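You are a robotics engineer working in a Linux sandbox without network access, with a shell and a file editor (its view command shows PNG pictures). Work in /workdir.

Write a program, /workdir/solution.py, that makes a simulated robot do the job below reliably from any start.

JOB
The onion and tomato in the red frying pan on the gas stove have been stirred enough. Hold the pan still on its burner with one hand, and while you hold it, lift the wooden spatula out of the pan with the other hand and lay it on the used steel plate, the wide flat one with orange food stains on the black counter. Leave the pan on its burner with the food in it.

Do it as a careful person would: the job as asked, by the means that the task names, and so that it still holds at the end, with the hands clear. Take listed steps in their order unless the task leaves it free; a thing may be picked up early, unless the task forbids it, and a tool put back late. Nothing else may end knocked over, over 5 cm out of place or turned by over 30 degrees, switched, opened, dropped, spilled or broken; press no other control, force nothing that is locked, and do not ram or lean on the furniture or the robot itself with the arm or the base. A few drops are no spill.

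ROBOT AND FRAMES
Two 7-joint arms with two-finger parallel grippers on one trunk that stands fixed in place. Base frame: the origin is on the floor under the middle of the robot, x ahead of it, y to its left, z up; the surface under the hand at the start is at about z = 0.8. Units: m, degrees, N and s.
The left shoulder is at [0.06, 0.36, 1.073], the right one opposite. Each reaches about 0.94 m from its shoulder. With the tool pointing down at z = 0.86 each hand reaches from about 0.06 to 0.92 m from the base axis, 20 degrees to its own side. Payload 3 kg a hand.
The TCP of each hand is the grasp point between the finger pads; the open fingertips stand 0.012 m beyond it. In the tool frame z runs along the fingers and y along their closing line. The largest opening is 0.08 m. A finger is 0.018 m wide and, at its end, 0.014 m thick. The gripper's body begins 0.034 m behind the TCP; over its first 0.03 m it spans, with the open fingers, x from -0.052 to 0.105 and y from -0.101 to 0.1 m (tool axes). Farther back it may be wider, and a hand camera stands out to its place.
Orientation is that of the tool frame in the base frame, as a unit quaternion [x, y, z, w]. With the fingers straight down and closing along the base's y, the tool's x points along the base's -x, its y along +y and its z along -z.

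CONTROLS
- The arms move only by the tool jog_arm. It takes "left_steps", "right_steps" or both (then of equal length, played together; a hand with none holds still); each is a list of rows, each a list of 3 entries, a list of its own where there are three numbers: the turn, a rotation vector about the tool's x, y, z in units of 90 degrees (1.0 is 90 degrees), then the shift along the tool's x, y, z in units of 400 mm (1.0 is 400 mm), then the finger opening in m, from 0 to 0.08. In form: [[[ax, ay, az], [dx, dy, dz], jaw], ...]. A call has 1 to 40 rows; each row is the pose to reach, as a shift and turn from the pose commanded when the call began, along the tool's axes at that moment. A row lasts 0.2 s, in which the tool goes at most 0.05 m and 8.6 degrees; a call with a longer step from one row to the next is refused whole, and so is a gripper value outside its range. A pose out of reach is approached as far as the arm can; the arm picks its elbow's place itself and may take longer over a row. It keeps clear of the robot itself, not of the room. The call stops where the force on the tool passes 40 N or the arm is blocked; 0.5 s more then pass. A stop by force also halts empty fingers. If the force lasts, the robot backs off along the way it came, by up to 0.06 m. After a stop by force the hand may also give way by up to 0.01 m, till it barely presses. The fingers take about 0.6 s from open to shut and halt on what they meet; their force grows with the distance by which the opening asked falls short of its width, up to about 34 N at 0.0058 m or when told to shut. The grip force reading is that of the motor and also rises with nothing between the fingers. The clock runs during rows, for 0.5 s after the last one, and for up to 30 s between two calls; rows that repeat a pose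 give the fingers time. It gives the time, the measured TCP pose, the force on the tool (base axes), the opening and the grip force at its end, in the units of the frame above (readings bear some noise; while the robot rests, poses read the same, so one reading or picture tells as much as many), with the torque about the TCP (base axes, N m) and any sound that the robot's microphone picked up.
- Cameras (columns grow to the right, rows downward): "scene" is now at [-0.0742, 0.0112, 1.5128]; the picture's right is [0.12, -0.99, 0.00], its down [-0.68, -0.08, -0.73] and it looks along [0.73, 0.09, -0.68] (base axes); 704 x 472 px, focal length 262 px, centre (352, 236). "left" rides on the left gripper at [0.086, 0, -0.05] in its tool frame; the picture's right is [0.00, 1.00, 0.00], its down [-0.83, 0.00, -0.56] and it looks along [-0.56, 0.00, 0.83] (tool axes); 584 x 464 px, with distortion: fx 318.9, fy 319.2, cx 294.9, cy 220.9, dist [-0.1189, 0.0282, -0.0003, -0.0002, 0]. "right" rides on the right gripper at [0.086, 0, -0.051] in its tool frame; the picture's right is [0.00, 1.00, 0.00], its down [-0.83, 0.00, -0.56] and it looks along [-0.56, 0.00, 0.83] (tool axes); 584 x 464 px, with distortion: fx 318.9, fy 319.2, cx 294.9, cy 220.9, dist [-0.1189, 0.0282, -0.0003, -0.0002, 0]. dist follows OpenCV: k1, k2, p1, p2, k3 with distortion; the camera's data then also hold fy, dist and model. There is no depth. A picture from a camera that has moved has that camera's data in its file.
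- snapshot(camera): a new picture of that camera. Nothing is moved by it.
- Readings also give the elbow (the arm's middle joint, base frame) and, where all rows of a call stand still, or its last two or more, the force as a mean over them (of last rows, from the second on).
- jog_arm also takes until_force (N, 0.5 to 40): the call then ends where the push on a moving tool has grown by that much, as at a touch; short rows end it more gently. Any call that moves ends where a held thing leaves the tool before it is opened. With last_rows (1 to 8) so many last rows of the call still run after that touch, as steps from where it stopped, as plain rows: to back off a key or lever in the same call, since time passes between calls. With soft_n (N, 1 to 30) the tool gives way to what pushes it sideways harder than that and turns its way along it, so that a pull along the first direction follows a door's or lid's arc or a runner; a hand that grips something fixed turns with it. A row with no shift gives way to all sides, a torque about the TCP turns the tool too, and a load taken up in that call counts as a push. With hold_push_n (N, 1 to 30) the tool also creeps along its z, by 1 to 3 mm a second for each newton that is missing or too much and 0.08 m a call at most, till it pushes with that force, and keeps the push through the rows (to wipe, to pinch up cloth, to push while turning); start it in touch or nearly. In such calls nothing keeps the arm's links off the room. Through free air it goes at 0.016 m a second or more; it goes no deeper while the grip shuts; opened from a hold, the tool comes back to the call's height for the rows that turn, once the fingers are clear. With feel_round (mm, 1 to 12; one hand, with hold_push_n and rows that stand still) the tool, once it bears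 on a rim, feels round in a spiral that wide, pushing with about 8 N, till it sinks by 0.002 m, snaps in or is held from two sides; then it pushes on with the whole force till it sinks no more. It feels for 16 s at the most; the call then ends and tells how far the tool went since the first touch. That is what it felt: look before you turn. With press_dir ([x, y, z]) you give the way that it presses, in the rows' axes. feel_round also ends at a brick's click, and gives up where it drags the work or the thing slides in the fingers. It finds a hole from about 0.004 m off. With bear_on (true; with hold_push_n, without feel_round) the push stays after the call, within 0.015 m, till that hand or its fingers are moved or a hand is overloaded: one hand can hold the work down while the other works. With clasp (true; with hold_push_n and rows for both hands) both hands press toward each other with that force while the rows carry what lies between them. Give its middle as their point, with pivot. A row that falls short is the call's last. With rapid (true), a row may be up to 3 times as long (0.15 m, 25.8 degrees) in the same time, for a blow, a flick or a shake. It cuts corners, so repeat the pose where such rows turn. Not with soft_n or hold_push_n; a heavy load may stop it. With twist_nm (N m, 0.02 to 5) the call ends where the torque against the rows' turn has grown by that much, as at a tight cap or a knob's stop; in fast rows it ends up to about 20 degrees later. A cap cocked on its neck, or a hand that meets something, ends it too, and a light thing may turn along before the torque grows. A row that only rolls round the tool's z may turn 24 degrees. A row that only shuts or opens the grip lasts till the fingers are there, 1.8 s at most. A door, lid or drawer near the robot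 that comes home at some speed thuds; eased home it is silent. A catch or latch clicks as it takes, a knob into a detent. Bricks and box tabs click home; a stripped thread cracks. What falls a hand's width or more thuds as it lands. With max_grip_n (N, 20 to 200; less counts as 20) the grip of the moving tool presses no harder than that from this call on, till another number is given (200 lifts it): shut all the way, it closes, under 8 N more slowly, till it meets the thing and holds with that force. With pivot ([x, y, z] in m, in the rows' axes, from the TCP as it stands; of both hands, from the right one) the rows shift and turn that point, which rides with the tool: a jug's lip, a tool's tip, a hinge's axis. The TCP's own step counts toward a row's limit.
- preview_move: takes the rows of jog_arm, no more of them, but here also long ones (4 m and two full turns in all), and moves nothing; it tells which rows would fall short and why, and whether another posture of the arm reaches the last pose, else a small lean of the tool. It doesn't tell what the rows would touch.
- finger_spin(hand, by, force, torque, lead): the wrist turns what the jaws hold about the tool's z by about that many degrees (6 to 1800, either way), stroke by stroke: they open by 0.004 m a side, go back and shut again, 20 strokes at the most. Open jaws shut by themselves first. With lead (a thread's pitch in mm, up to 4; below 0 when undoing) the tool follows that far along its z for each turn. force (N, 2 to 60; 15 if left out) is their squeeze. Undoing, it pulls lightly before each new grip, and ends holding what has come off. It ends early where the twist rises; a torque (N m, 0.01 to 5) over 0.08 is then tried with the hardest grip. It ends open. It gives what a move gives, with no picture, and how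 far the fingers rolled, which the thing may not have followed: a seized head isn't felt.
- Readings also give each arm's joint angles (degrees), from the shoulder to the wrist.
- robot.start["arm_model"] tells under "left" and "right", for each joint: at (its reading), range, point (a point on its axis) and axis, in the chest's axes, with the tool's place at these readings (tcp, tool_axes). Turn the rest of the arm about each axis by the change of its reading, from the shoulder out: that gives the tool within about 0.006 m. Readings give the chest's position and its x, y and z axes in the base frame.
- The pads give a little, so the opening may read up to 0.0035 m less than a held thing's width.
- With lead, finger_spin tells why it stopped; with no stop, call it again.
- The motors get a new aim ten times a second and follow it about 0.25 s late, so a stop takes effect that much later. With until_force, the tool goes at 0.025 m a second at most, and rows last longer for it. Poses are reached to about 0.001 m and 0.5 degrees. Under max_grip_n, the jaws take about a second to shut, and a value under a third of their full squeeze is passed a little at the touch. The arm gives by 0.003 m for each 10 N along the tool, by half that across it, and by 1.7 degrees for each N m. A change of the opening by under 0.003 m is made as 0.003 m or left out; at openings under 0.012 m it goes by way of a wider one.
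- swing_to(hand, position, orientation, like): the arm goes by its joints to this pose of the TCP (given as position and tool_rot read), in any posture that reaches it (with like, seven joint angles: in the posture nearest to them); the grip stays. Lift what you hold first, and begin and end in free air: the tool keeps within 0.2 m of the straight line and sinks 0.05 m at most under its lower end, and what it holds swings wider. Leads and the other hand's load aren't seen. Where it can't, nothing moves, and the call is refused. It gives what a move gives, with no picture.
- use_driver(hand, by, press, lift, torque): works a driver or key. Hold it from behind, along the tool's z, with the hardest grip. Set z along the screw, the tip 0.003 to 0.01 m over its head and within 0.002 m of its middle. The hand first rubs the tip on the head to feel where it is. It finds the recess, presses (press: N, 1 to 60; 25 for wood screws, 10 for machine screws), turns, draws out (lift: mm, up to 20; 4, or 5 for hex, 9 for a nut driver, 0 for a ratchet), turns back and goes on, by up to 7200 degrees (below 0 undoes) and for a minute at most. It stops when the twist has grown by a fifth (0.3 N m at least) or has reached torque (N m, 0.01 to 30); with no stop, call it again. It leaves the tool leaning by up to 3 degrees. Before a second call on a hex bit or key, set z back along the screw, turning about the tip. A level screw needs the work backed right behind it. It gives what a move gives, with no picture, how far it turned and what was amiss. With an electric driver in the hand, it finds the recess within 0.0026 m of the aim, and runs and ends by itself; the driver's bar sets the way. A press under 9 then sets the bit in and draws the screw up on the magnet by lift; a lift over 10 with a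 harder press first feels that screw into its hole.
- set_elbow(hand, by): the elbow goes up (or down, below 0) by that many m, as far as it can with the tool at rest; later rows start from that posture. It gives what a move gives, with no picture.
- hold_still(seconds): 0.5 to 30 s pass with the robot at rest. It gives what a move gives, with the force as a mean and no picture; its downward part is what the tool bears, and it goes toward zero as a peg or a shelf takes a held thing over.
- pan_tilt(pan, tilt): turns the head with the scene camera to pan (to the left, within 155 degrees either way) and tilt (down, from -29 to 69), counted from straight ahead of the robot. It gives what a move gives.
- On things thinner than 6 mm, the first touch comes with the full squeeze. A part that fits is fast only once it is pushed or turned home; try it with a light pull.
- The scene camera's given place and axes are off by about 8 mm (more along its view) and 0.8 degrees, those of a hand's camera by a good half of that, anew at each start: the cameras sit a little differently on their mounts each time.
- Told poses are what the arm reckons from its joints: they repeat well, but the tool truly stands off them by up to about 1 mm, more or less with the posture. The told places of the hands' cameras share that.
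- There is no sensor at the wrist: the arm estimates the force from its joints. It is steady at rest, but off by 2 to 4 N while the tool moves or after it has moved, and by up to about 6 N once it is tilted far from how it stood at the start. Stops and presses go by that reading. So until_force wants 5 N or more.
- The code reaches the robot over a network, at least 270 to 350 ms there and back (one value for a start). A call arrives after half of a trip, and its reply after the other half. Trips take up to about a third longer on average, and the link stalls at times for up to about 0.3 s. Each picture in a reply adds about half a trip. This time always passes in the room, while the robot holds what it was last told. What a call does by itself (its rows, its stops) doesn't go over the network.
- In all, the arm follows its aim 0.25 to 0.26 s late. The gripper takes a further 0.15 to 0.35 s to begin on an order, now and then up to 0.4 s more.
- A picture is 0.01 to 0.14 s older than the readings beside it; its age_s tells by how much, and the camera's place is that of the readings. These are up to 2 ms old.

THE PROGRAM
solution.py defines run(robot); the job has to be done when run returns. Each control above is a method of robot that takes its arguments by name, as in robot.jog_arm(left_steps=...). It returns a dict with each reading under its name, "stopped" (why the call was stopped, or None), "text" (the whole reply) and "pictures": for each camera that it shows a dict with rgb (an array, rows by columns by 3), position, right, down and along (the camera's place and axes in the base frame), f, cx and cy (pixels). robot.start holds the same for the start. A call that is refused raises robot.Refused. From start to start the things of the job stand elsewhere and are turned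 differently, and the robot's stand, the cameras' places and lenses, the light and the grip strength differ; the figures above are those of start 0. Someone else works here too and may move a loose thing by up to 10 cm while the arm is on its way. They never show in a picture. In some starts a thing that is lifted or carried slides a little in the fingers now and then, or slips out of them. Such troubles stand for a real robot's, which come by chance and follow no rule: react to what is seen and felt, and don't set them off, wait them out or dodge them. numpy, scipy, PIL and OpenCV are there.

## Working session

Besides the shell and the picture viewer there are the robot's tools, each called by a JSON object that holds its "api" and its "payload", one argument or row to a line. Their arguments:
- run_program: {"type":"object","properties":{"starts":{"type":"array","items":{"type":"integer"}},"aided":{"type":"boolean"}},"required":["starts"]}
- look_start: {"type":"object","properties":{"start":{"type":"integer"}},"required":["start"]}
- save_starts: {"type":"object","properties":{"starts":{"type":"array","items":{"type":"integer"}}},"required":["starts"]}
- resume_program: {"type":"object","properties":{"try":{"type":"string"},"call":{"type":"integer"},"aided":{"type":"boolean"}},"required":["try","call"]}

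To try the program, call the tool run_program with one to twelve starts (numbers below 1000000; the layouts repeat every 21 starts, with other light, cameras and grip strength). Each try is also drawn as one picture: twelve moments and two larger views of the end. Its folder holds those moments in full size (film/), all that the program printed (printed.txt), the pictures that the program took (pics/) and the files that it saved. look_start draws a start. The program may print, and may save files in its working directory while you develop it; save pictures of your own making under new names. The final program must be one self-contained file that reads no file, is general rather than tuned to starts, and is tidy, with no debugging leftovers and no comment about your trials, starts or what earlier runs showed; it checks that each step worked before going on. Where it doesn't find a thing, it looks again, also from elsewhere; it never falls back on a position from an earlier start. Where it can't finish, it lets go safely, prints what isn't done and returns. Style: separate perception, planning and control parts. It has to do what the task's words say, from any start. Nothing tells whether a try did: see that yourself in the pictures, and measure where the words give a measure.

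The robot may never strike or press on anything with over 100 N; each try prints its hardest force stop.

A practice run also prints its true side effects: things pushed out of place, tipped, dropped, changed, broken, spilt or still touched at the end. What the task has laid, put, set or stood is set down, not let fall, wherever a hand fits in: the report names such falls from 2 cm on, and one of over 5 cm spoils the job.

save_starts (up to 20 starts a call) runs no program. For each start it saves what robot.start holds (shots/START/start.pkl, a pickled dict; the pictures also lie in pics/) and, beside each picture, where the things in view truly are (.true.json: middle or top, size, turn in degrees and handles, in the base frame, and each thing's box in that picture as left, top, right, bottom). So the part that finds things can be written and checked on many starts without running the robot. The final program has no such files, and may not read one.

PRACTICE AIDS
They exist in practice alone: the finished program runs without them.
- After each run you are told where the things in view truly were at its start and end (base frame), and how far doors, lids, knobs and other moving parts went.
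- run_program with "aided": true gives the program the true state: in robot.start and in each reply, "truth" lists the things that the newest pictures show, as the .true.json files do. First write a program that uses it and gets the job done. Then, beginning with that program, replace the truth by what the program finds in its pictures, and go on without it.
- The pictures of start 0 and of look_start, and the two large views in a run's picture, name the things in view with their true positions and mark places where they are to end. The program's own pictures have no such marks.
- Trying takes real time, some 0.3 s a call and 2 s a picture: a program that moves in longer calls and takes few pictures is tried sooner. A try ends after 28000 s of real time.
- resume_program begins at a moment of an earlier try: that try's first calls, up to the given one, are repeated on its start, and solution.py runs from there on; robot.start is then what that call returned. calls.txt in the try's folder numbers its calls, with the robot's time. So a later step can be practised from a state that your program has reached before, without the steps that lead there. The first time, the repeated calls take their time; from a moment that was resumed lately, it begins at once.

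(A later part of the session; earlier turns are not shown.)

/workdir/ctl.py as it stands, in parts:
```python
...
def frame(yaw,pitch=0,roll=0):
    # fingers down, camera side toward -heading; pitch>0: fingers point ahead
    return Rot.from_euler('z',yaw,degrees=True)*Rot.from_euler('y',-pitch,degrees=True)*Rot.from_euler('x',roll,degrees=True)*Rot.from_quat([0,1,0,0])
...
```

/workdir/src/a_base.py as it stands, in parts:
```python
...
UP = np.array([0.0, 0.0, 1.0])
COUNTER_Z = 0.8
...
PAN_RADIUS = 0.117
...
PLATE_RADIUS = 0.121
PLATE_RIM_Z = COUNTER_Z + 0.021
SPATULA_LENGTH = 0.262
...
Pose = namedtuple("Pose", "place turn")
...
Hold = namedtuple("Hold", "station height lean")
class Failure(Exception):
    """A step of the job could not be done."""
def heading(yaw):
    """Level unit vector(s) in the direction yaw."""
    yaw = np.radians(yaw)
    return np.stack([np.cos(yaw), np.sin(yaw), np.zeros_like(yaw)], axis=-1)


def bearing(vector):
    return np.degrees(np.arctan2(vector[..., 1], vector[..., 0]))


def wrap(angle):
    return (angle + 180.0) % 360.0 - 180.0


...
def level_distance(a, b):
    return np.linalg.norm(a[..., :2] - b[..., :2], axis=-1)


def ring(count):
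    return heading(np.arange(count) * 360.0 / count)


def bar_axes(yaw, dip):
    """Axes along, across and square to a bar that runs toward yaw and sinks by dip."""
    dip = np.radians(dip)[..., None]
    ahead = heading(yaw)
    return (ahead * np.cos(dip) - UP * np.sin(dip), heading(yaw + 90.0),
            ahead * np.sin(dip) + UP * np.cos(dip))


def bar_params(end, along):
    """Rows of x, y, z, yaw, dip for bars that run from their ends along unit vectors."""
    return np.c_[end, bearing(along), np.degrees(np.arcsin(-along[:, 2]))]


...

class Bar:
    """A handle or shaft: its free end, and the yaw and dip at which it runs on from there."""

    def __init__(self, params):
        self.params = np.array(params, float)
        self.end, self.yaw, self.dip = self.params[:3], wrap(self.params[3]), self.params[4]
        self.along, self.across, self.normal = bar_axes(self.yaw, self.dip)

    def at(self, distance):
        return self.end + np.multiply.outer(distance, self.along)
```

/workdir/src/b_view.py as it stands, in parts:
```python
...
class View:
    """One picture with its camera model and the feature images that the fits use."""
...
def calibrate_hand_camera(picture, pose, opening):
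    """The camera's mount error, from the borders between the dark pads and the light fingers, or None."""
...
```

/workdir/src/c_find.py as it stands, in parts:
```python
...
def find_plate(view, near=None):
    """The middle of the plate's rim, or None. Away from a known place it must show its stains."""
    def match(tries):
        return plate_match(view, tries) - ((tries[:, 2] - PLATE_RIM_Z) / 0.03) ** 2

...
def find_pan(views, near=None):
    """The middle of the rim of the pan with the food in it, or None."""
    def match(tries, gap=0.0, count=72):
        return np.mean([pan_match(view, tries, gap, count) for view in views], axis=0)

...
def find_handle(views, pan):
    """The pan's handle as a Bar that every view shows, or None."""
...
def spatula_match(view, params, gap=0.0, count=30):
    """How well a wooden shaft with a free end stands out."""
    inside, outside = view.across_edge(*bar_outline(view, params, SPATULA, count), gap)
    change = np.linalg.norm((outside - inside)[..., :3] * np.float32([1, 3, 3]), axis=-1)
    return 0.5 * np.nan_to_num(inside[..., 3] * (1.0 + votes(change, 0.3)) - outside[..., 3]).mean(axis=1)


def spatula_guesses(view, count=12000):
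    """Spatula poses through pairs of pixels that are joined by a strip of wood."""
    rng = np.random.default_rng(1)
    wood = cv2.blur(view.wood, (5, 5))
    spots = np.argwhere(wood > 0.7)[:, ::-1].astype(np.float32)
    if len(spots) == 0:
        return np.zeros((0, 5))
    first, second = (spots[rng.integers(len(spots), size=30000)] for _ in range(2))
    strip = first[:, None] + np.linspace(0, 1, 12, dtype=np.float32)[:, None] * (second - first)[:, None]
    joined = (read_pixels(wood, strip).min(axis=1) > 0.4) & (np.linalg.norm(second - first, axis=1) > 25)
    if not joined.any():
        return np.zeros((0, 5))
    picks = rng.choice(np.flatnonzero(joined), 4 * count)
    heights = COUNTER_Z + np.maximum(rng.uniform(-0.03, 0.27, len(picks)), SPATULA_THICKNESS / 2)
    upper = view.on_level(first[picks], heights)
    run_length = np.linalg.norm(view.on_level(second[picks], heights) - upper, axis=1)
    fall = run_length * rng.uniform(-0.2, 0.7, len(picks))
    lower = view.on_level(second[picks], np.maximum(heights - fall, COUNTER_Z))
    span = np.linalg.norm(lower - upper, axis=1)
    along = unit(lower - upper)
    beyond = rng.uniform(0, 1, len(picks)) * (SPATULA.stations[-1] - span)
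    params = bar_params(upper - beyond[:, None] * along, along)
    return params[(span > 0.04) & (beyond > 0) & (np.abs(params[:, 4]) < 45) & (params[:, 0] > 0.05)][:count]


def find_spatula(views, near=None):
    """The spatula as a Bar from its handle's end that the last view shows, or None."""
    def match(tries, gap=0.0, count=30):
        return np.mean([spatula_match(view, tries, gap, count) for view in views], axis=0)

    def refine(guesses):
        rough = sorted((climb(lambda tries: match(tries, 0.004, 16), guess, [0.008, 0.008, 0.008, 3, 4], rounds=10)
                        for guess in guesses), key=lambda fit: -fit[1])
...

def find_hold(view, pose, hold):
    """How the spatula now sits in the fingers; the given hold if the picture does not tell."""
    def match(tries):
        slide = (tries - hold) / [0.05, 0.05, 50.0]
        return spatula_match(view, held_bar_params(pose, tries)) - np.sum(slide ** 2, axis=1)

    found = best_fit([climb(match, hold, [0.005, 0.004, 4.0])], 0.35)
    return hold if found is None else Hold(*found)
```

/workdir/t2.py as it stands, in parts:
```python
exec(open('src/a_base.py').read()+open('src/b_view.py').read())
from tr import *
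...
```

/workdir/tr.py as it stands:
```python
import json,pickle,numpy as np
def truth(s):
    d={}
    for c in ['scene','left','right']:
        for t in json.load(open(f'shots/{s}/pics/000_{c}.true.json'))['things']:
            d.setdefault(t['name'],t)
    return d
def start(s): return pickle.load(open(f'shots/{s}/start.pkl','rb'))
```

View /workdir/view/a.png

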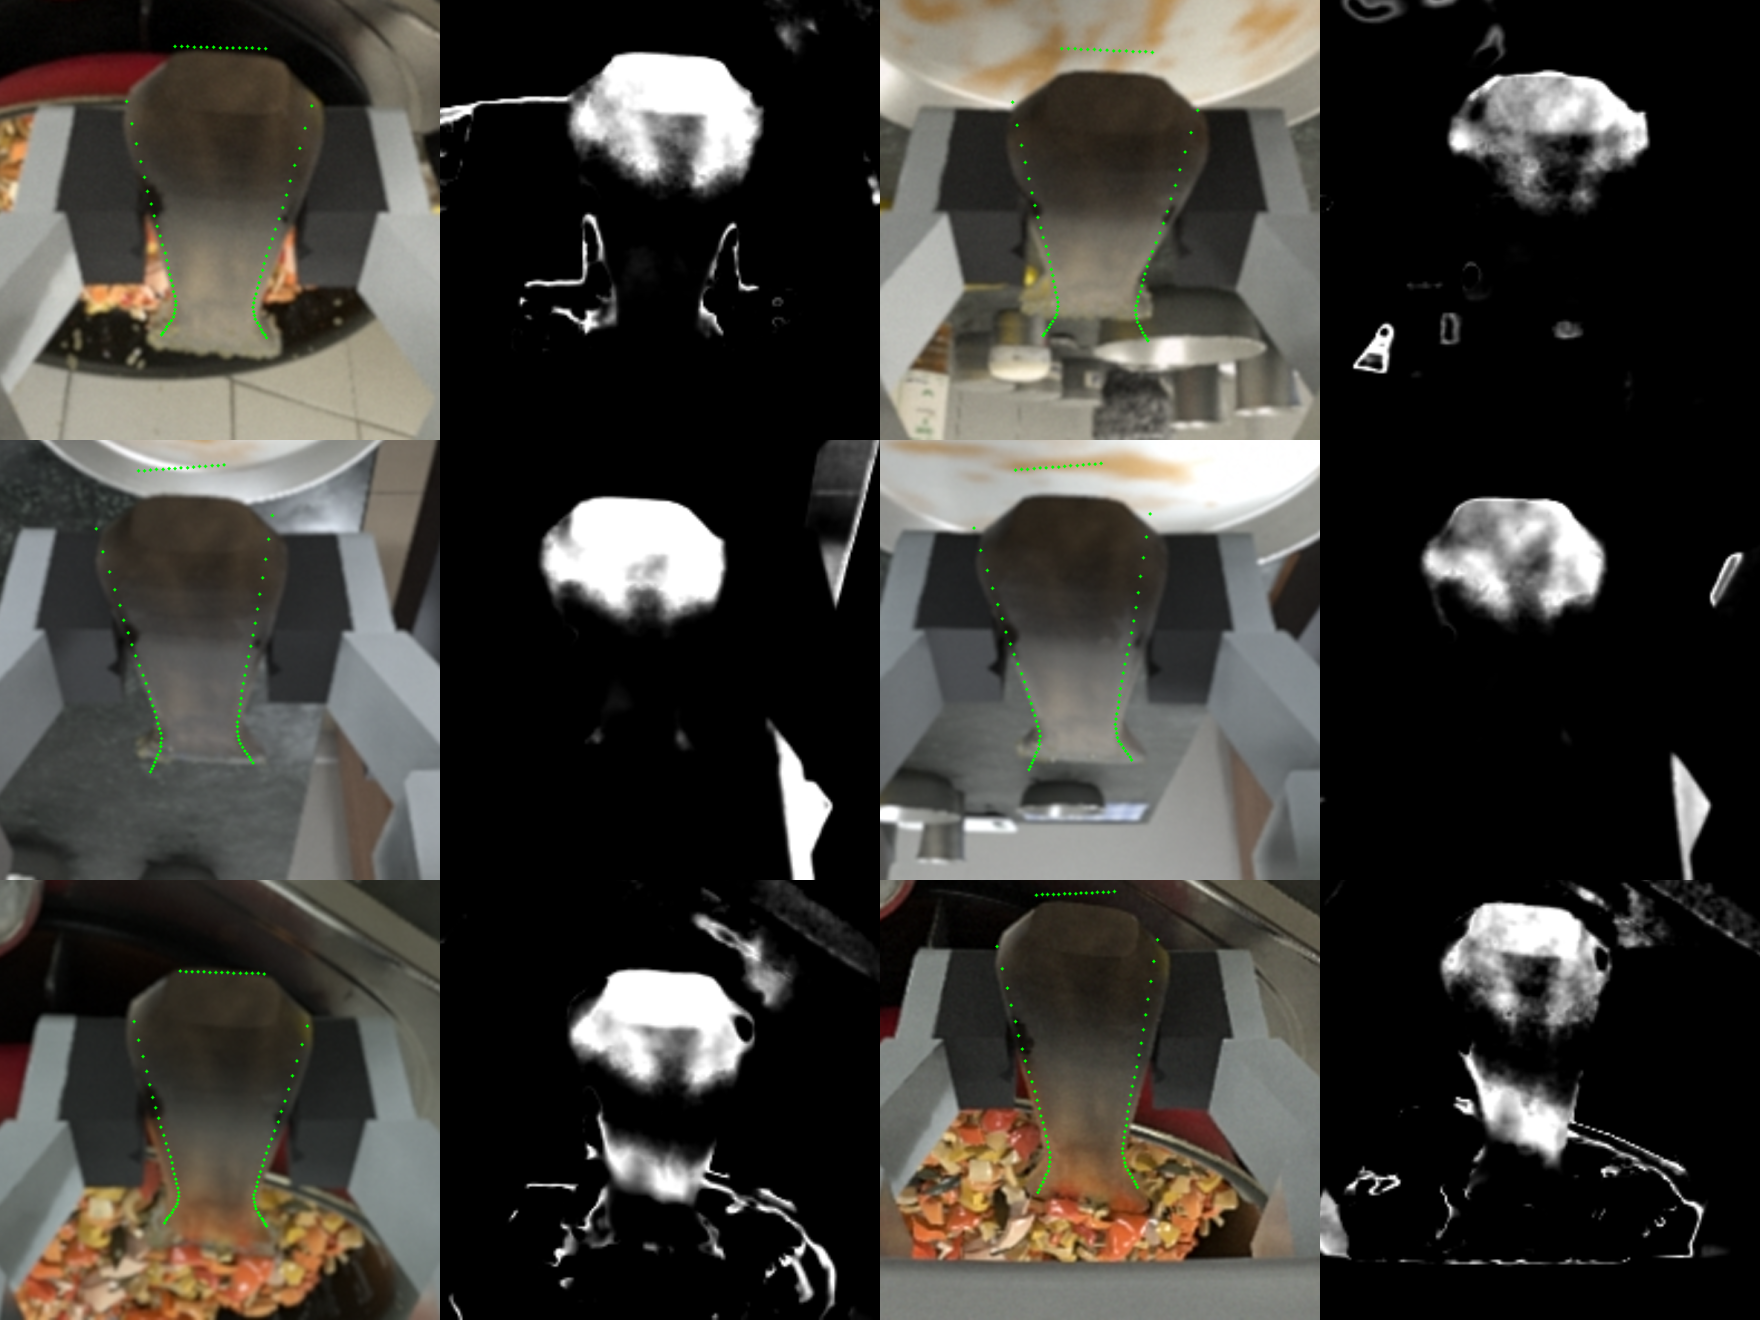

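```bash
cd /workdir; python - <<'E'
s=open('src/c_find.py').read()
s=s[:s.index('def find_hold(')]
s=s.replace('''    def match(tries, gap=0.0, count=30):
        return np.mean([spatula_match(view, tries, gap, count) for view in views], axis=0)
''','''    def match(tries, gap=0.0, count=30):
        lowest = tries[:, 2] - SPATULA_LENGTH * np.maximum(np.sin(np.radians(tries[:, 4])), 0.0)
        sunk = np.maximum(COUNTER_Z - lowest, 0.0) / 0.04
        return np.mean([spatula_match(view, tries, gap, count) for view in views], axis=0) - sunk ** 2
''')
s=s.replace('''    params = bar_params(upper - beyond[:, None] * along, along)
''','''    params = np.c_[upper - beyond[:, None] * along, bearing(along), np.degrees(np.arcsin(-along[:, 2]))]
''')
s+='''def lies_on_plate(spatula, plate):
    """Whether the spatula's middle and blade are well within the plate's rim."""
    points = spatula.at(SPATULA_LENGTH * np.array([0.5, 0.8]))
    return bool(np.all(level_distance(points, plate) < 0.8 * PLATE_RADIUS) and points[0, 2] < plate[2] + 0.04)


'''
open('src/c_find.py','w').write(s)
s=open('src/a_base.py').read()
s=s[:s.index('def bar_params(')]+s[s.index('class Bar:'):]
open('src/a_base.py','w').write(s)
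E
cat > src/d_plan.py <<'E'
# -------------------------------------------------------------------- planning

FINGERTIP = 0.012
WIDE_OPEN = 0.08
SPATULA_OPENING = 0.055
TRAVEL_STEP = 0.04
TURN_STEP = 7.5
CARRY_Z = COUNTER_Z + 0.135
LOOK_Z = COUNTER_Z + 0.37
FREE_YAW = 65.0
AMPLE_GAP = 0.025
LEAST_GAP = 0.003

# The stove with its knobs and the low things on it, measured from the pan's middle.
# Farther than STOVE_FREE_RADIUS from the pan it may carry something as tall as a pot.
STOVE_FRONT = 0.19
STOVE_TOP = -0.045
STOVE_FREE_RADIUS = 0.25
POT_FRONT = 0.13
POT_TOP = 0.1

# Gripper body, camera and wrist as balls (x, y, z, radius) in the tool frame.
HAND_BALLS = np.array([(0.0, y, -0.072, 0.038) for y in (-0.065, -0.03, 0.0, 0.03, 0.065)]
                      + [(0.085, 0.0, -0.055, 0.024), (0.0, 0.0, -0.14, 0.048),
                         (0.0, 0.0, -0.2, 0.055), (0.0, 0.0, -0.27, 0.065)])


def hand_turn(yaw, pitch=0.0):
    """Fingers down and closing across yaw, the camera behind them; pitch swings them ahead."""
    return Rotation.from_euler("ZY", [yaw, 180.0 - pitch], degrees=True)


def hand_yaw(pose):
    return wrap(bearing(pose.turn.apply([0.0, 1.0, 0.0])) - 90.0)


def shifted(pose, shift):
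    return Pose(pose.place + shift, pose.turn)


def backed_off(pose, distance):
    return shifted(pose, pose.turn.apply([0.0, 0.0, -distance]))


def pose_at(bar, hold):
    """The hand's pose when it has the bar in this hold."""
    return Pose(bar.at(hold.station) + hold.height * bar.normal, hand_turn(bar.yaw, hold.lean - bar.dip))


def steps_along(start, path, step):
    """Poses from start through the path that are close enough together for one row each."""
    poses = []
    for goal in path:
        shift, turn = goal.place - start.place, (goal.turn * start.turn.inv()).as_rotvec()
        count = int(max(np.linalg.norm(shift) / step, np.degrees(np.linalg.norm(turn)) / TURN_STEP)) + 1
        poses += [Pose(start.place + part * shift, Rotation.from_rotvec(part * turn) * start.turn)
                  for part in np.arange(1, count + 1) / count]
        start = goal
    return poses


def balls(centres, radius):
    return np.c_[centres, np.broadcast_to(radius, len(centres))]


def in_base(pose, local_balls):
    return balls(pose.place + pose.turn.apply(local_balls[:, :3]), local_balls[:, 3])


def finger_balls(opening):
    return balls([(0.0, side * (opening / 2 + 0.007), z) for side in (-1, 1) for z in (0.002, -0.02)], 0.011)


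def held_balls(hold):
    """The held spatula in the tool frame."""
    stations = np.linspace(0.01, SPATULA_LENGTH - 0.01, 10)
    along, _, normal = (axis * [-1, 1, -1] for axis in bar_axes(0.0, hold.lean))
    return balls(np.outer(stations - hold.station, along) - hold.height * normal, 0.012)


def free_pose(pan, height=LOOK_Z, turn=None):
    """A pose over the open counter to the right front of the pan, away from the left hand."""
    return Pose(np.r_[pan[:2] + [-0.38, -0.27], height], hand_turn(FREE_YAW) if turn is None else turn)


def pan_overview(pan):
    return Pose(pan + [-0.17, 0.07, 0.23], hand_turn(0.0))


def handle_side_view(handle):
    return Pose(handle.at(0.07) + 0.07 * handle.across + 0.135 * UP, hand_turn(handle.yaw))


def handle_grip(handle):
    """Near the handle's end and leaning back from the pan, which leaves room for the other hand."""
    return pose_at(handle, Hold(0.031, 0.001, handle.dip + 30.0))


def lookouts(pan):
    """Poses from which the right hand's camera sees the pan, the stove and the counter before them."""
    return [Pose(np.r_[pan[:2] + offset, LOOK_Z], hand_turn(yaw, pitch))
            for offset, yaw, pitch in (([-0.17, -0.16], 45.0, 0.0), ([-0.36, -0.25], 65.0, 0.0),
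                                       ([-0.42, -0.42], 65.0, -10.0), ([-0.48, -0.15], 10.0, 0.0))]


def lying_pose(plate, yaw, hold):
    """The hand's pose for a spatula with its blade in the plate and its handle on the rim."""
    end = np.r_[(plate - 0.17 * heading(yaw))[:2], PLATE_RIM_Z + 0.0085]
    return pose_at(Bar(np.r_[end, yaw, 3.5]), hold)


def hovering(pose):
    return Pose(np.r_[pose.place[:2], CARRY_Z], pose.turn)


def laid_view(pose, hold):
    """A pose that looks down on the spatula that was let go at this pose."""
    yaw = hand_yaw(pose)
    return Pose(pose.place + 0.16 * UP + (0.05 - hold.station) * heading(yaw), hand_turn(yaw))


class Room:
    """Plans for the right hand while the left one holds the pan."""

    def __init__(self, pan, handle, left_hand, left_elbow):
        self.pan = pan
        wrist = backed_off(left_hand, 0.24).place
        self.obstacles = np.vstack([balls(pan + PAN_RADIUS * ring(60), 0.004),
                                    balls(handle.at(np.linspace(0.01, 0.17, 12)), 0.014),
                                    in_base(left_hand, np.vstack([HAND_BALLS, finger_balls(0.03)])),
                                    balls(np.linspace(wrist, left_elbow, 8), 0.06)])

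    def gap_to_obstacles(self, moving):
        apart = np.linalg.norm(moving[:, None, :3] - self.obstacles[:, :3], axis=2)
        return (apart - moving[:, 3:] - self.obstacles[:, 3]).min()

    def gap_to_furniture(self, moving):
        x, y, z = (moving[:, :3] - self.pan).T
        stove = np.maximum(-STOVE_FRONT - x, z - STOVE_TOP)
        pot = np.max([-POT_FRONT - x, z - POT_TOP, STOVE_FREE_RADIUS - np.hypot(x, y)], axis=0)
        return (np.min([stove, pot, moving[:, 2] - COUNTER_Z], axis=0) - moving[:, 3]).min()

    def gap(self, start, path, hold=None):
        """The least room that the hand has along a path, with the spatula if a hold is given."""
        poses = steps_along(start, path, 0.02)
        if any(abs(wrap(hand_yaw(pose) - FREE_YAW)) > 165.0 for pose in poses):
            return -np.inf
        local = HAND_BALLS if hold is None else np.vstack([HAND_BALLS, held_balls(hold)])
        body = np.vstack([in_base(pose, local) for pose in poses])
        fingers = np.vstack([in_base(pose, finger_balls(SPATULA_OPENING)) for pose in poses])
        return min(self.gap_to_furniture(body), self.gap_to_obstacles(np.vstack([body, fingers])))

    def roomiest(self, start, paths, hold=None):
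        """The first path with ample room, or else the one with the most."""
        return max(paths, key=lambda path: min(round(self.gap(start, path, hold), 3), AMPLE_GAP))

    def route(self, start, goal, hold=None):
        """A path to the goal: straight, by way of the open counter, or over the top."""
        def raised(pose):
            return Pose(np.r_[pose.place[:2], max(pose.place[2], LOOK_Z)], pose.turn)

        def free(pose, turn):
            return free_pose(self.pan, pose.place[2], turn)

        top = free_pose(self.pan)
        return self.roomiest(start, [[goal],
                                     [free(start, goal.turn), goal],
                                     [free(start, goal.turn), free(goal, goal.turn), goal],
                                     [raised(start), raised(goal), goal],
                                     [raised(start), top, raised(goal), goal],
                                     [raised(start), top, free(goal, goal.turn), goal],
                                     [free(start, start.turn), top, raised(goal), goal],
                                     [free(start, start.turn), top, free(goal, goal.turn), goal]], hold)

    def holds(self, spatula):
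        """The ways to take the spatula that leave room for the hand, the most upright first.

        The stations keep the fingers off the plate's rim when it is laid down.
        """
        for station in (0.03, 0.018, 0.095, 0.12):
            for pitch in (0.0, 4.0, 8.0, 12.0, -8.0, 18.0, -16.0, 25.0):
                lowest = COUNTER_Z + FINGERTIP + 0.001 + 0.008 * abs(np.sin(np.radians(pitch)))
                hold = Hold(station, max(0.0, lowest - spatula.at(station)[2]), spatula.dip + pitch)
                grip = pose_at(spatula, hold)
                if -20.0 < hold.lean < 30.5 and self.gap(shifted(grip, 0.06 * UP), [grip]) > LEAST_GAP:
                    yield hold

    def side_view(self, spatula):
        """A pose above and beside the spatula's handle, for a look that gives depth."""
        above = Pose(spatula.end + 0.14 * UP, hand_turn(spatula.yaw))
        sides = [shifted(above, side * spatula.across) for side in (-0.08, 0.08, -0.04, 0.04, 0.0)]
        sides += [free_pose(self.pan, above.place[2], above.turn), free_pose(self.pan, LOOK_Z, above.turn)]
        return max(sides, key=lambda pose: min(self.gap(pose, [pose]), AMPLE_GAP))

    def lift(self, spatula, hold):
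        """The path up from the grip. A blade in the pan is tipped over it, so that no food rides along."""
        grip = pose_at(spatula, hold)
        neck = spatula.at(0.75 * SPATULA_LENGTH)
        if level_distance(neck, self.pan) > PAN_RADIUS:
            return [shifted(grip, 0.12 * UP)]
        inward = 0.35 * (self.pan - neck) * [1, 1, 0]
        clear = max(self.pan[2] + 0.035 - spatula.at(SPATULA_LENGTH)[2], 0.06)
        loose, out = shifted(grip, 0.2 * clear * UP + 0.4 * inward), shifted(grip, clear * UP + inward)
        tipped = [Pose(grip.place + 0.55 * clear * UP + inward,
                       Rotation.from_rotvec(roll * spatula.along, degrees=True) * grip.turn)
                  for roll in (50.0, -50.0, 35.0, -35.0, 0.0)]
        paths = ([loose, pose, out] for pose in tipped)
        return next((path for path in paths if self.gap(grip, path) > LEAST_GAP), [loose, out])

    def lying_poses(self, plate, hold):
        """Poses to lay the spatula on the plate, those with ample room first."""
        def gap(pose):
            return min(self.gap(hovering(pose), [hovering(pose)], hold),
                       self.gap(hovering(pose), [pose]) + AMPLE_GAP / 2, AMPLE_GAP)

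        poses = [lying_pose(plate, yaw, hold) for yaw in (60.0, 75.0, 90.0, 105.0, 45.0, 120.0, 30.0, 135.0, 15.0)]
        return sorted((pose for pose in poses if gap(pose) > AMPLE_GAP / 2), key=lambda pose: -round(gap(pose), 3))


E
cat > src/e_control.py <<'E'
# --------------------------------------------------------------------- control

class Rig:
    """The robot's arms and cameras, with the newest readings."""

    MAX_ROWS = 40
    TOUCH_FORCE = 7.0

    def __init__(self, robot):
        self.robot = robot
        self.state = robot.start
        self.jaws = {"left": WIDE_OPEN, "right": WIDE_OPEN}
        self.mount_errors = {}
        for hand in self.jaws:
            self.calibrate(hand, robot.start["pictures"][hand])

    def pose(self, hand):
        return Pose(np.array(self.state[hand + "_position"]), Rotation.from_quat(self.state[hand + "_tool_rot"]))

    def opening(self, hand):
        return self.state[hand + "_opening"]

    def elbow(self, hand):
        return np.array(self.state[hand + "_elbow"])

    def calibrate(self, hand, picture):
        error = calibrate_hand_camera(picture, self.pose(hand), self.opening(hand))
        if error is not None:
            self.mount_errors[hand] = error

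    def look(self, camera):
        picture = self.robot.snapshot(camera=camera)["pictures"][camera]
        if camera in self.jaws and camera not in self.mount_errors and self.jaws[camera] > 0:
            self.calibrate(camera, picture)
        return View(picture, self.mount_errors.get(camera, np.zeros(4)))

    def turn_head(self, pan, tilt):
        self.state = self.robot.pan_tilt(pan=pan, tilt=tilt)

    def rows(self, hand, poses):
        """The arguments that send a hand through the poses."""
        start = self.pose(hand)
        to_tool = start.turn.inv()
        return {hand + "_steps": [[((to_tool * pose.turn).as_rotvec(degrees=True) / 90.0).tolist(),
                                   (to_tool.apply(pose.place - start.place) / 0.4).tolist(),
                                   self.jaws[hand]] for pose in poses]}

    def reaches(self, hand, path):
        try:
            return "fall short" not in self.robot.preview_move(**self.rows(hand, path))["text"]
        except self.robot.Refused:
            return False

    def jog(self, hand, poses, **options):
        """Plays the poses and tells why the hand was stopped, if it was."""
        self.state = self.robot.jog_arm(**self.rows(hand, poses), **options)
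        return self.state["stopped"]

    def move(self, hand, path, step=TRAVEL_STEP, tolerance=0.03):
        """Moves through free air, or raises Failure."""
        poses = steps_along(self.pose(hand), path, step)
        for first in range(0, len(poses), self.MAX_ROWS):
            part = poses[first:first + self.MAX_ROWS]
            stopped = self.jog(hand, part)
            if stopped:
                raise Failure(stopped)
            if np.linalg.norm(self.pose(hand).place - part[-1].place) > tolerance:
                raise Failure(f"the {hand} hand fell short of its aim")

    def feel_to(self, hand, goal):
        """Moves slowly until the goal or a touch, and eases off a touch. Returns the way left to go."""
        if self.jog(hand, steps_along(self.pose(hand), [goal], 0.005), until_force=self.TOUCH_FORCE):
            self.jog(hand, [shifted(self.pose(hand), 0.001 * UP)])
        return np.linalg.norm(self.pose(hand).place - goal.place)

    def set_jaws(self, hand, opening):
        """Opens or shuts the fingers and returns where they came to rest."""
        self.jaws[hand] = opening
        self.jog(hand, [self.pose(hand)] * 3)
        return self.opening(hand)


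E
cat > src/f_job.py <<'E'
# --------------------------------------------------------------------- the job

class Job:
    """The steps of the job, each checked by picture or by feel and tried again if it failed."""

    TRIES = 4
    ROUNDS = 7
    HEAD_SWEEP = ((0.0, 50.0), (-30.0, 45.0), (30.0, 45.0), (0.0, 30.0))

    def __init__(self, robot):
        self.rig = Rig(robot)
        first_view = View(robot.start["pictures"]["scene"])
        self.pan = find_pan([first_view])
        self.plate = find_plate(first_view)
        self.room = None
        self.spatula = None
        self.hold = None
        self.taken_from = None
        self.to_do = ["hold the pan", "lay the spatula on the plate", "take the hands away"]

    def do(self):
        if self.plate is None:
            self.plate = self.look_around(find_plate, "plate")
        self.retry(self.hold_pan, self.TRIES)
        self.retry(self.move_spatula, self.ROUNDS)
        self.retry(self.withdraw, 2)

    def retry(self, step, tries):
        """Repeats the next step until it has worked."""
        for tries_left in reversed(range(tries)):
            try:
                step()
                self.to_do.pop(0)
                return
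            except Failure as trouble:
                if tries_left == 0:
                    raise
                print(f"Trying again to {self.to_do[0]}: {trouble}")

    def look_around(self, find, name):
        """Looks for a thing with all the cameras, and then with the head turned."""
        for camera, head in [("scene", None), ("right", None), ("left", None)] + [
                ("scene", head) for head in self.HEAD_SWEEP]:
            if head:
                self.rig.turn_head(*head)
            found = find(self.rig.look(camera))
            if found is not None:
                return found
        raise Failure(f"the {name} was not found")

    def hold_pan(self):
        rig = self.rig
        self.release_pan()
        rough, self.pan = self.pan, None
        if rough is None:
            rough = self.look_around(lambda view: find_pan([view]), "pan")
        rig.move("right", [free_pose(rough)], tolerance=0.1)
        rig.move("left", [pan_overview(rough)], tolerance=0.1)
        views = [rig.look("left")]
        pan, handle = self.measure_pan(views, rough)
        rig.move("left", [handle_side_view(handle)])
        views.append(rig.look("left"))
        pan, handle = self.measure_pan(views, pan)
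        rig.move("left", [shifted(handle_grip(handle), 0.07 * UP)])
        handle = find_handle(views + [rig.look("left")], pan)
        if handle is None:
            raise Failure("the pan's handle is no longer where it was")

        grip = handle_grip(handle)
        rig.move("left", [shifted(grip, 0.025 * UP)], step=0.015, tolerance=0.005)
        if rig.feel_to("left", grip) > 0.006:
            rig.move("left", [shifted(grip, 0.1 * UP)])
            raise Failure("the fingers met something on their way to the pan's handle")
        rig.set_jaws("left", 0.0)
        self.pan = pan
        self.check_pan_held()
        self.room = Room(pan, handle, rig.pose("left"), rig.elbow("left"))
        self.spatula = find_spatula(views[::-1])

    @staticmethod
    def measure_pan(views, near):
        pan = find_pan(views, near)
        handle = None if pan is None else find_handle(views, pan)
        if handle is None:
            raise Failure("the pan and its handle were not seen from close by")
        return pan, handle

    def check_pan_held(self):
        if not 0.02 < self.rig.opening("left") < 0.04:
            raise Failure("the pan's handle is not in the fingers")

    def release_pan(self):
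        rig = self.rig
        if rig.jaws["left"] == 0.0:
            if rig.set_jaws("left", WIDE_OPEN) < 0.06:
                raise Failure("the left hand did not open")
            clear = backed_off(rig.pose("left"), 0.07)
            rig.move("left", [clear, Pose(clear.place + 0.09 * UP, hand_turn(hand_yaw(clear)))], step=0.025)

    def move_spatula(self):
        self.check_pan_held()
        if not self.holds_spatula():
            self.let_go_of_spatula()
            self.pick_up_spatula()
        self.lay_spatula()
        self.check_spatula_laid()

    def holds_spatula(self):
        return self.hold is not None and 0.005 < self.rig.opening("right") < 0.03

    def go(self, goal, **options):
        """Takes the right hand and its load to a pose by a free way."""
        self.rig.move("right", self.room.route(self.rig.pose("right"), goal, self.hold), **options)

    def let_go_of_spatula(self):
        self.hold = None
        if self.rig.jaws["right"] == 0.0:
            if self.rig.set_jaws("right", SPATULA_OPENING) < 0.04:
                raise Failure("the right hand did not open")
            self.rig.move("right", [shifted(self.rig.pose("right"), 0.05 * UP)], step=0.025)

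    def search_spatula(self):
        """The spatula, roughly, and the view that showed it."""
        for lookout in lookouts(self.pan):
            self.go(lookout, tolerance=0.15)
            view = self.rig.look("right")
            spatula = find_spatula([view])
            if spatula is not None:
                return spatula, [view]
        raise Failure("the spatula was not found")

    def choose_hold(self, spatula):
        start = self.rig.pose("right")
        for hold in self.room.holds(spatula):
            grip = pose_at(spatula, hold)
            path = self.room.route(start, shifted(grip, 0.06 * UP)) + [grip, self.room.lift(spatula, hold)[-1]]
            if self.rig.reaches("right", path):
                return hold
        raise Failure("the spatula lies where the hand cannot take it")

    def pick_up_spatula(self):
        rig = self.rig
        spatula, self.spatula = self.spatula, None
        spatula, views = self.search_spatula() if spatula is None else (spatula, [])
        rig.jaws["right"] = WIDE_OPEN
        self.go(self.room.side_view(spatula), tolerance=0.1)
        views.append(rig.look("right"))
        spatula = find_spatula(views, spatula)
        if spatula is None:
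            raise Failure("the spatula is no longer where it was")

        hold = self.choose_hold(spatula)
        self.go(shifted(pose_at(spatula, hold), 0.06 * UP))
        closer = find_spatula([views[-1], rig.look("right")], spatula)
        if closer is None or np.linalg.norm(closer.end - spatula.end) > 0.025:
            raise Failure("the spatula is no longer where it was")
        self.grip_spatula(closer, hold)
        rig.move("right", self.room.lift(closer, self.hold), step=0.012)

    def grip_spatula(self, spatula, hold):
        rig = self.rig
        grip = pose_at(spatula, refitted(hold, spatula))
        rig.jaws["right"] = SPATULA_OPENING
        rig.move("right", [shifted(grip, 0.03 * UP)], step=0.012, tolerance=0.006)
        if rig.feel_to("right", grip) > 0.013:
            rig.move("right", [shifted(grip, 0.06 * UP)])
            raise Failure("the fingers met something on their way to the spatula")
        rig.set_jaws("right", 0.0)
        self.taken_from = rig.pose("right")
        self.hold = hold._replace(height=(self.taken_from.place - spatula.end) @ spatula.normal)
        if not self.holds_spatula():
            raise Failure("the spatula is not in the fingers")

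    def choose_lying_pose(self):
        start = self.rig.pose("right")
        for pose in self.room.lying_poses(self.plate, self.hold):
            if self.rig.reaches("right", self.room.route(start, hovering(pose), self.hold) + [pose]):
                return pose
        raise Failure("the hand cannot reach the plate")

    def follow_plate(self):
        """Looks where the plate is now and returns the shift from where it was."""
        plate = find_plate(self.rig.look("right"), self.plate)
        if plate is None:
            plate = self.look_around(find_plate, "plate")
        shift, self.plate = (plate - self.plate) * [1, 1, 0], plate
        return shift

    def lay_spatula(self):
        rig = self.rig
        for _ in range(self.TRIES):
            pose = self.choose_lying_pose()
            self.go(hovering(pose), step=0.03)
            shift = self.follow_plate()
            if np.linalg.norm(shift) < 0.035:
                pose = shifted(pose, shift)
                rig.move("right", [shifted(pose, 0.03 * UP)], step=0.02, tolerance=0.01)
                if np.linalg.norm(self.follow_plate()) < 0.015:
                    break
                rig.move("right", [hovering(pose)], step=0.02)
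        else:
            raise Failure("the plate does not stay in one place")
        if rig.feel_to("right", pose) > 0.015:
            rig.move("right", [hovering(pose)], step=0.02)
            raise Failure("the hand met something above the plate")
        if not self.holds_spatula():
            raise Failure("the spatula slipped out of the fingers")
        view_pose = laid_view(pose, self.hold)
        self.let_go_of_spatula()
        self.go(self.room.roomiest(rig.pose("right"), [[view_pose], [hovering(pose)]])[0])

    def check_spatula_laid(self):
        """Looks from where the hand is, and from elsewhere if that does not show both things."""
        for lookout in [None] + lookouts(self.pan)[1:]:
            if lookout is not None:
                self.go(lookout, tolerance=0.15)
            view = self.rig.look("right")
            plate, spatula = find_plate(view, self.plate), find_spatula([view])
            if plate is not None and spatula is not None:
                self.plate = plate
                if lies_on_plate(spatula, plate):
                    return
                self.spatula = spatula
                break
        raise Failure("the spatula was not seen on the plate")

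    def withdraw(self):
        self.go(free_pose(self.pan), tolerance=0.15)
        self.release_pan()
        pan = find_pan([self.rig.look("left")], self.pan)
        if pan is None:
            pan = self.look_around(lambda view: find_pan([view], self.pan), "pan")
        if level_distance(pan, self.pan) > 0.05:
            raise Failure("the pan was not seen on its burner")

    def put_back_spatula(self):
        if self.holds_spatula():
            self.go(shifted(self.taken_from, 0.08 * UP))
            self.rig.feel_to("right", self.taken_from)
        self.let_go_of_spatula()


def run(robot):
    job = Job(robot)
    try:
        job.do()
        print("The spatula lies on the plate and the pan stands on its burner.")
    except (Failure, robot.Refused) as trouble:
        for let_go in (job.put_back_spatula, job.release_pan):
            try:
                let_go()
            except (Failure, robot.Refused) as further:
                print(f"Could not let go: {further}")
        print(f"Not done: {', '.join(job.to_do)} ({trouble}).")
E
python - <<'E'
s=open('/workdir/src/d_plan.py').read()
s=s.replace('''def steps_along(start''','''def spatula_hold(spatula, station, lean):
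    """A hold with the shaft deep in the pads, or as deep as the counter lets the fingertips go."""
    lowest = COUNTER_Z + FINGERTIP + 0.001 + 0.008 * abs(np.sin(np.radians(lean - spatula.dip)))
    return Hold(station, max(0.0, lowest - spatula.at(station)[2]), lean)


def steps_along(start''')
s=s.replace('''                lowest = COUNTER_Z + FINGERTIP + 0.001 + 0.008 * abs(np.sin(np.radians(pitch)))
                hold = Hold(station, max(0.0, lowest - spatula.at(station)[2]), spatula.dip + pitch)
''','''                hold = spatula_hold(spatula, station, spatula.dip + pitch)
''')
open('/workdir/src/d_plan.py','w').write(s)
s=open('/workdir/src/f_job.py').read()
s=s.replace('''        self.grip_spatula(closer, hold)
''','''        self.grip_spatula(closer, spatula_hold(closer, hold.station, hold.lean + closer.dip - spatula.dip))
''').replace("pose_at(spatula, refitted(hold, spatula))","pose_at(spatula, hold)")
open('/workdir/src/f_job.py','w').write(s)
E
cat runs/006_start13/calls.txt | head -60; cat runs/006_start13/printed.txt
```

```text
1 2.7 s jog_arm
2 3.1 s snapshot
3 5.1 s jog_arm
4 5.5 s snapshot
5 7.9 s jog_arm
6 8.3 s snapshot
7 10.2 s jog_arm
8 10.5 s snapshot
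9 12.4 s jog_arm
10 15.6 s jog_arm
11 16.0 s snapshot
12 18.4 s jog_arm
13 18.8 s snapshot
14 20.4 s jog_arm
15 20.8 s snapshot
16 22.3 s jog_arm
17 22.6 s snapshot
18 24.5 s jog_arm
19 26.9 s jog_arm
20 27.3 s snapshot
21 29.6 s jog_arm
22 33.0 s jog_arm
23 35.8 s jog_arm
24 36.2 s snapshot
25 38.2 s jog_arm
26 38.6 s snapshot
27 39.2 s preview_move
28 42.2 s jog_arm
29 42.6 s snapshot
30 44.7 s jog_arm
31 45.0 s snapshot
32 45.6 s snapshot
33 47.5 s jog_arm
34 47.9 s snapshot
35 50.2 s jog_arm
36 51.9 s jog_arm
37 54.0 s jog_arm
38 54.3 s snapshot
39 57.3 s jog_arm
40 58.7 s jog_arm
41 59.1 s snapshot
42 59.6 s snapshot
  H0 inhand [-0.095  0.001  0.032] 17 0.0198;  H1 inhand [-0.094  0.     0.032] 18 0.0198;  H2 inhand [-0.094 -0.     0.033] 18 0.0198;
 60 every row is in reach ['stopped', 'every row is in reach', 'truth', 'pictures']
  P1 inhand [-0.094 -0.002  0.037] 20 0.0195;  P2 inhand [-0.093 -0.002  0.037] 7 0.0195;  P2s inhand [-0.093 -0.002  0.037] 7 0.0195;  P3 inhand [-0.093 -0.001  0.038] 6 0.0195;[31.1, 19.3, 15.4, 141.8, -10.1, 5.9, -4.9]
!! right t 54.0 err [-0.0003 -0.0004 -0.0067] 0.5 stop None open 0.0505 [29.4, 6.1, 20.8, 124.7, -3.0, 49.1, -8.0]
```

```bash
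cd /workdir; cat > mock.py <<'E'
import sys,glob,numpy as np,time
from tr import truth as truth0, start as start0
G={}
for f in sorted(glob.glob('src/*.py')): exec(compile(open(f).read(),f,'exec'),G)
globals().update({k:v for k,v in G.items() if not k.startswith('__')})
np.set_printoptions(suppress=True,linewidth=200,precision=3)
class Refused(Exception): pass
SH={'left':np.array([0.06,0.36,1.073]),'right':np.array([0.06,-0.36,1.073])}
def reach(h,p):
    z=p.turn.apply(UP); d=p.place-0.207*z-SH[h]; par=d@z; perp=np.linalg.norm(d-par*z)
    return np.hypot(perp-0.088,par)-0.719
class Mock:
    Refused=Refused
    def __init__(s,n,slip=None,move=None,verbose=False):
        st=start0(n);T=truth0(n); s.v=verbose
        s.p={h:Pose(np.array(st[h+'_position']),Rotation.from_quat(st[h+'_tool_rot'])) for h in SH}; s.o={h:0.08 for h in SH}; s.t=0
        P=T['red frying pan']; s.pan=np.array(P['centre'])-0.087*heading(P['yaw']); s.pan[2]=0.993
        s.handle=Bar(np.r_[s.pan-0.291*heading(-25.)+0.01*UP,-25,5])
        s.sp=Bar(np.r_[s.pan+[-0.203,-0.1,0.04],39,17]); s.plate=np.r_[T['used steel plate']['centre'][:2],0.821]
        s.slip=slip; s.move=move; s.held=None; s.start=s.read(); s.start['pictures']=dict(scene=0,left=0,right=0); s.log=[]; s.short=0; s.mingap=1; s.np=0; s.calls=0
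    def read(s,stopped=None):
        r=dict(stopped=stopped,t=s.t)
        for h in SH: r.update({h+'_position':s.p[h].place,h+'_tool_rot':s.p[h].turn.as_quat(),h+'_opening':s.o[h],h+'_elbow':[0.25,0.33,1.35]})
        return r
    def poses(s,h,rows):
        p=s.p[h]; return [Pose(p.place+p.turn.apply(np.array(r[1])*0.4),p.turn*Rotation.from_rotvec(np.array(r[0])*90,degrees=True)) for r in rows]
    def preview_move(s,right_steps):
        s.t+=0.5; s.np+=1
        return dict(text='would fall short' if max(reach('right',p) for p in s.poses('right',right_steps))>0 else 'every row is in reach')
    def snapshot(s,camera): s.t+=0.8; return dict(pictures={camera:0})
    def pan_tilt(s,pan,tilt): return s.read()
    def jog_arm(s,left_steps=None,right_steps=None,until_force=None):
        h='left' if left_steps else 'right'; rows=left_steps or right_steps; assert len(rows)<=40; s.calls+=1
        P=s.poses(h,rows); s.t+=0.9+0.2*len(rows); st=None
        if h=='right' and s.job.room is not None: s.mingap=min(s.mingap,s.job.room.gap(s.p[h],P,s.job.hold if P[-1].place[2]>0.92 and s.p[h].place[2]>0.92 and level_distance(s.p[h].place,P[-1].place)>0.05 else None))
        for p in P:
            assert np.linalg.norm(p.place-s.p[h].place)<=0.05 and np.degrees((p.turn*s.p[h].turn.inv()).magnitude())<=8.6
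            s.short=max(s.short,reach(h,p)); s.p[h]=p
            if h=='right' and s.held is not None:
                e,a=p.turn.apply(s.held); s.sp=Bar(np.r_[p.place+e,bearing(a),np.degrees(np.arcsin(-a[2]))])
                if s.slip is not None and p.place[2]>1.05:
                    s.sp=Bar(np.r_[s.pan[:2]+s.slip[:2],s.slip[2:]]); s.slip=None; s.held=None; s.o[h]=0; return s.read('the held thing left the tool')
                if s.move is not None and level_distance(p.place,s.plate)<0.2 and p.place[2]<0.9: s.plate=s.plate+np.r_[s.move,0]; s.move=None
        jaw=rows[-1][2]; p=s.p[h]
        if jaw==0 and s.o[h]>0.04:
            if h=='left': s.o[h]=0.03
            else: s.o[h]=0.02; s.held=p.turn.inv().apply([s.sp.end-p.place,s.sp.along]); s.log.append(('grip',np.round([(p.place-s.sp.end)@s.sp.along,np.degrees(np.arcsin(p.turn.apply(UP)@heading(hand_yaw(p))))],3).tolist()))
        elif jaw>0:
            s.o[h]=jaw
            if h=='right' and s.held is not None: s.held=None; s.log.append(('lay',round(float(s.sp.yaw))))
        if s.v: print(round(s.t,1),h,len(rows),p.place-np.r_[s.pan[:2],0],round(hand_yaw(p)),jaw,until_force)
        return s.read()
def go(n,**k):
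    m=Mock(n,**k)
    G.update(View=lambda *a:0,calibrate_hand_camera=lambda *a:np.zeros(4),find_pan=lambda *a:m.pan.copy(),find_plate=lambda *a:m.plate.copy(),find_handle=lambda *a:m.handle,find_spatula=lambda *a:m.sp)
    msgs=[]; G['print']=lambda x:msgs.append(x)
    J=globals()['Job']
    class J2(J):
        def __init__(s,r): J.__init__(s,r); r.job=s
    G['Job']=J2
    t=time.time(); G['run'](m)
    print(n,'t',round(m.t),'calls',m.calls,'prev',m.np,'cpu',round(time.time()-t,1),'short',round(m.short,3),'gap',round(m.mingap,3),'plate',(m.plate-m.pan)[:2],m.log,list(dict.fromkeys(x[-45:] for x in msgs if not x.startswith('The spat'))))
if __name__=='__main__':
    go(13,verbose=True)
    for n in range(21): go(n)
E
python mock.py
```

```text
2.7 right 9 [-0.38 -0.27  1.17] 65 0.08 None
5.0 left 7 [-0.17   0.07   1.223] 0 0.08 None
7.5 left 4 [-0.171  0.157  1.132] -25 0.08 None
10.0 left 4 [-0.236  0.11   1.071] -25 0.08 None
12.5 left 4 [-0.236  0.11   1.026] -25 0.08 None
14.4 left 5 [-0.236  0.11   1.001] -25 0.08 7.0
15.9 left 3 [-0.236  0.11   1.001] -25 0.0 None
18.2 right 7 [-0.153 -0.162  1.173] 39 0.08 None
21.2 right 4 [-0.181 -0.082  1.084] 39 0.08 None
23.5 right 3 [-0.181 -0.082  1.054] 39 0.055 None
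25.8 right 7 [-0.181 -0.082  1.024] 39 0.055 7.0
27.3 right 3 [-0.181 -0.082  1.024] 39 0.0 None
30.6 right 12 [-0.161 -0.088  1.096] 39 0.0 None
37.0 right 25 [-0.479 -0.025  0.935] 60 0.0 None
39.5 right 4 [-0.479 -0.025  0.858] 60 0.0 None
42.6 right 7 [-0.479 -0.025  0.828] 60 0.0 7.0
44.1 right 3 [-0.479 -0.025  0.828] 60 0.055 None
45.6 right 3 [-0.479 -0.025  0.878] 60 0.055 None
47.1 right 3 [-0.469 -0.007  0.988] 60 0.055 None
50.6 right 9 [-0.38 -0.27  1.17] 65 0.055 None
52.1 left 3 [-0.236  0.11   1.001] -25 0.08 None
54.4 left 7 [-0.267  0.125  1.152] -25 0.08 None
13 t 55 calls 22 prev 2 cpu 0.2 short 0 gap 0.008 plate [-0.409  0.097] [('grip', [0.03, 0.0]), ('lay', 60)] []
0 t 52 calls 22 prev 2 cpu 0.1 short 0 gap 0.008 plate [-0.331 -0.227] [('grip', [0.03, 0.0]), ('lay', 60)] []
1 t 53 calls 22 prev 2 cpu 0.1 short 0 gap 0.008 plate [-0.432 -0.028] [('grip', [0.03, 0.0]), ('lay', 60)] []
2 t 53 calls 22 prev 2 cpu 0.2 short 0 gap 0.008 plate [-0.438 -0.292] [('grip', [0.03, 0.0]), ('lay', 60)] []
3 t 52 calls 22 prev 2 cpu 0.1 short 0 gap 0.008 plate [-0.369 -0.122] [('grip', [0.03, 0.0]), ('lay', 60)] []
4 t 54 calls 22 prev 2 cpu 0.2 short 0 gap 0.008 plate [-0.458 -0.008] [('grip', [0.03, 0.0]), ('lay', 60)] []
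5 t 55 calls 22 prev 2 cpu 0.2 short 0 gap 0.008 plate [-0.384  0.109] [('grip', [0.03, 0.0]), ('lay', 60)] []
6 t 53 calls 22 prev 2 cpu 0.1 short 0 gap 0.008 plate [-0.456 -0.061] [('grip', [0.03, 0.0]), ('lay', 60)] []
7 t 53 calls 22 prev 2 cpu 0.1 short 0 gap 0.008 plate [-0.446 -0.063] [('grip', [0.03, 0.0]), ('lay', 60)] []
8 t 52 calls 22 prev 2 cpu 0.1 short 0 gap 0.008 plate [-0.349 -0.208] [('grip', [0.03, 0.0]), ('lay', 60)] []
9 t 54 calls 22 prev 2 cpu 0.2 short 0 gap 0.008 plate [-0.438  0.071] [('grip', [0.03, 0.0]), ('lay', 60)] []
10 t 55 calls 22 prev 2 cpu 0.2 short 0 gap 0.008 plate [-0.428  0.088] [('grip', [0.03, 0.0]), ('lay', 60)] []
11 t 53 calls 22 prev 2 cpu 0.1 short 0 gap 0.008 plate [-0.352 -0.289] [('grip', [0.03, 0.0]), ('lay', 60)] []
12 t 52 calls 22 prev 2 cpu 0.1 short 0 gap 0.008 plate [-0.366 -0.284] [('grip', [0.03, 0.0]), ('lay', 60)] []
13 t 55 calls 22 prev 2 cpu 0.2 short 0 gap 0.008 plate [-0.409  0.097] [('grip', [0.03, 0.0]), ('lay', 60)] []
14 t 53 calls 22 prev 2 cpu 0.2 short 0 gap 0.008 plate [-0.437 -0.147] [('grip', [0.03, 0.0]), ('lay', 60)] []
15 t 54 calls 22 prev 2 cpu 0.2 short 0 gap 0.008 plate [-0.409  0.046] [('grip', [0.03, 0.0]), ('lay', 60)] []
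16 t 54 calls 22 prev 2 cpu 0.2 short 0 gap 0.008 plate [-0.468  0.04 ] [('grip', [0.03, 0.0]), ('lay', 60)] []
17 t 53 calls 22 prev 2 cpu 0.2 short 0 gap 0.008 plate [-0.38   0.028] [('grip', [0.03, 0.0]), ('lay', 60)] []
18 t 52 calls 22 prev 2 cpu 0.1 short 0 gap 0.008 plate [-0.335 -0.075] [('grip', [0.03, 0.0]), ('lay', 60)] []
19 t 53 calls 22 prev 2 cpu 0.2 short 0 gap 0.008 plate [-0.469 -0.234] [('grip', [0.03, 0.0]), ('lay', 60)] []
20 t 52 calls 22 prev 2 cpu 0.2 short 0 gap 0.008 plate [-0.426 -0.269] [('grip', [0.03, 0.0]), ('lay', 60)] []
```

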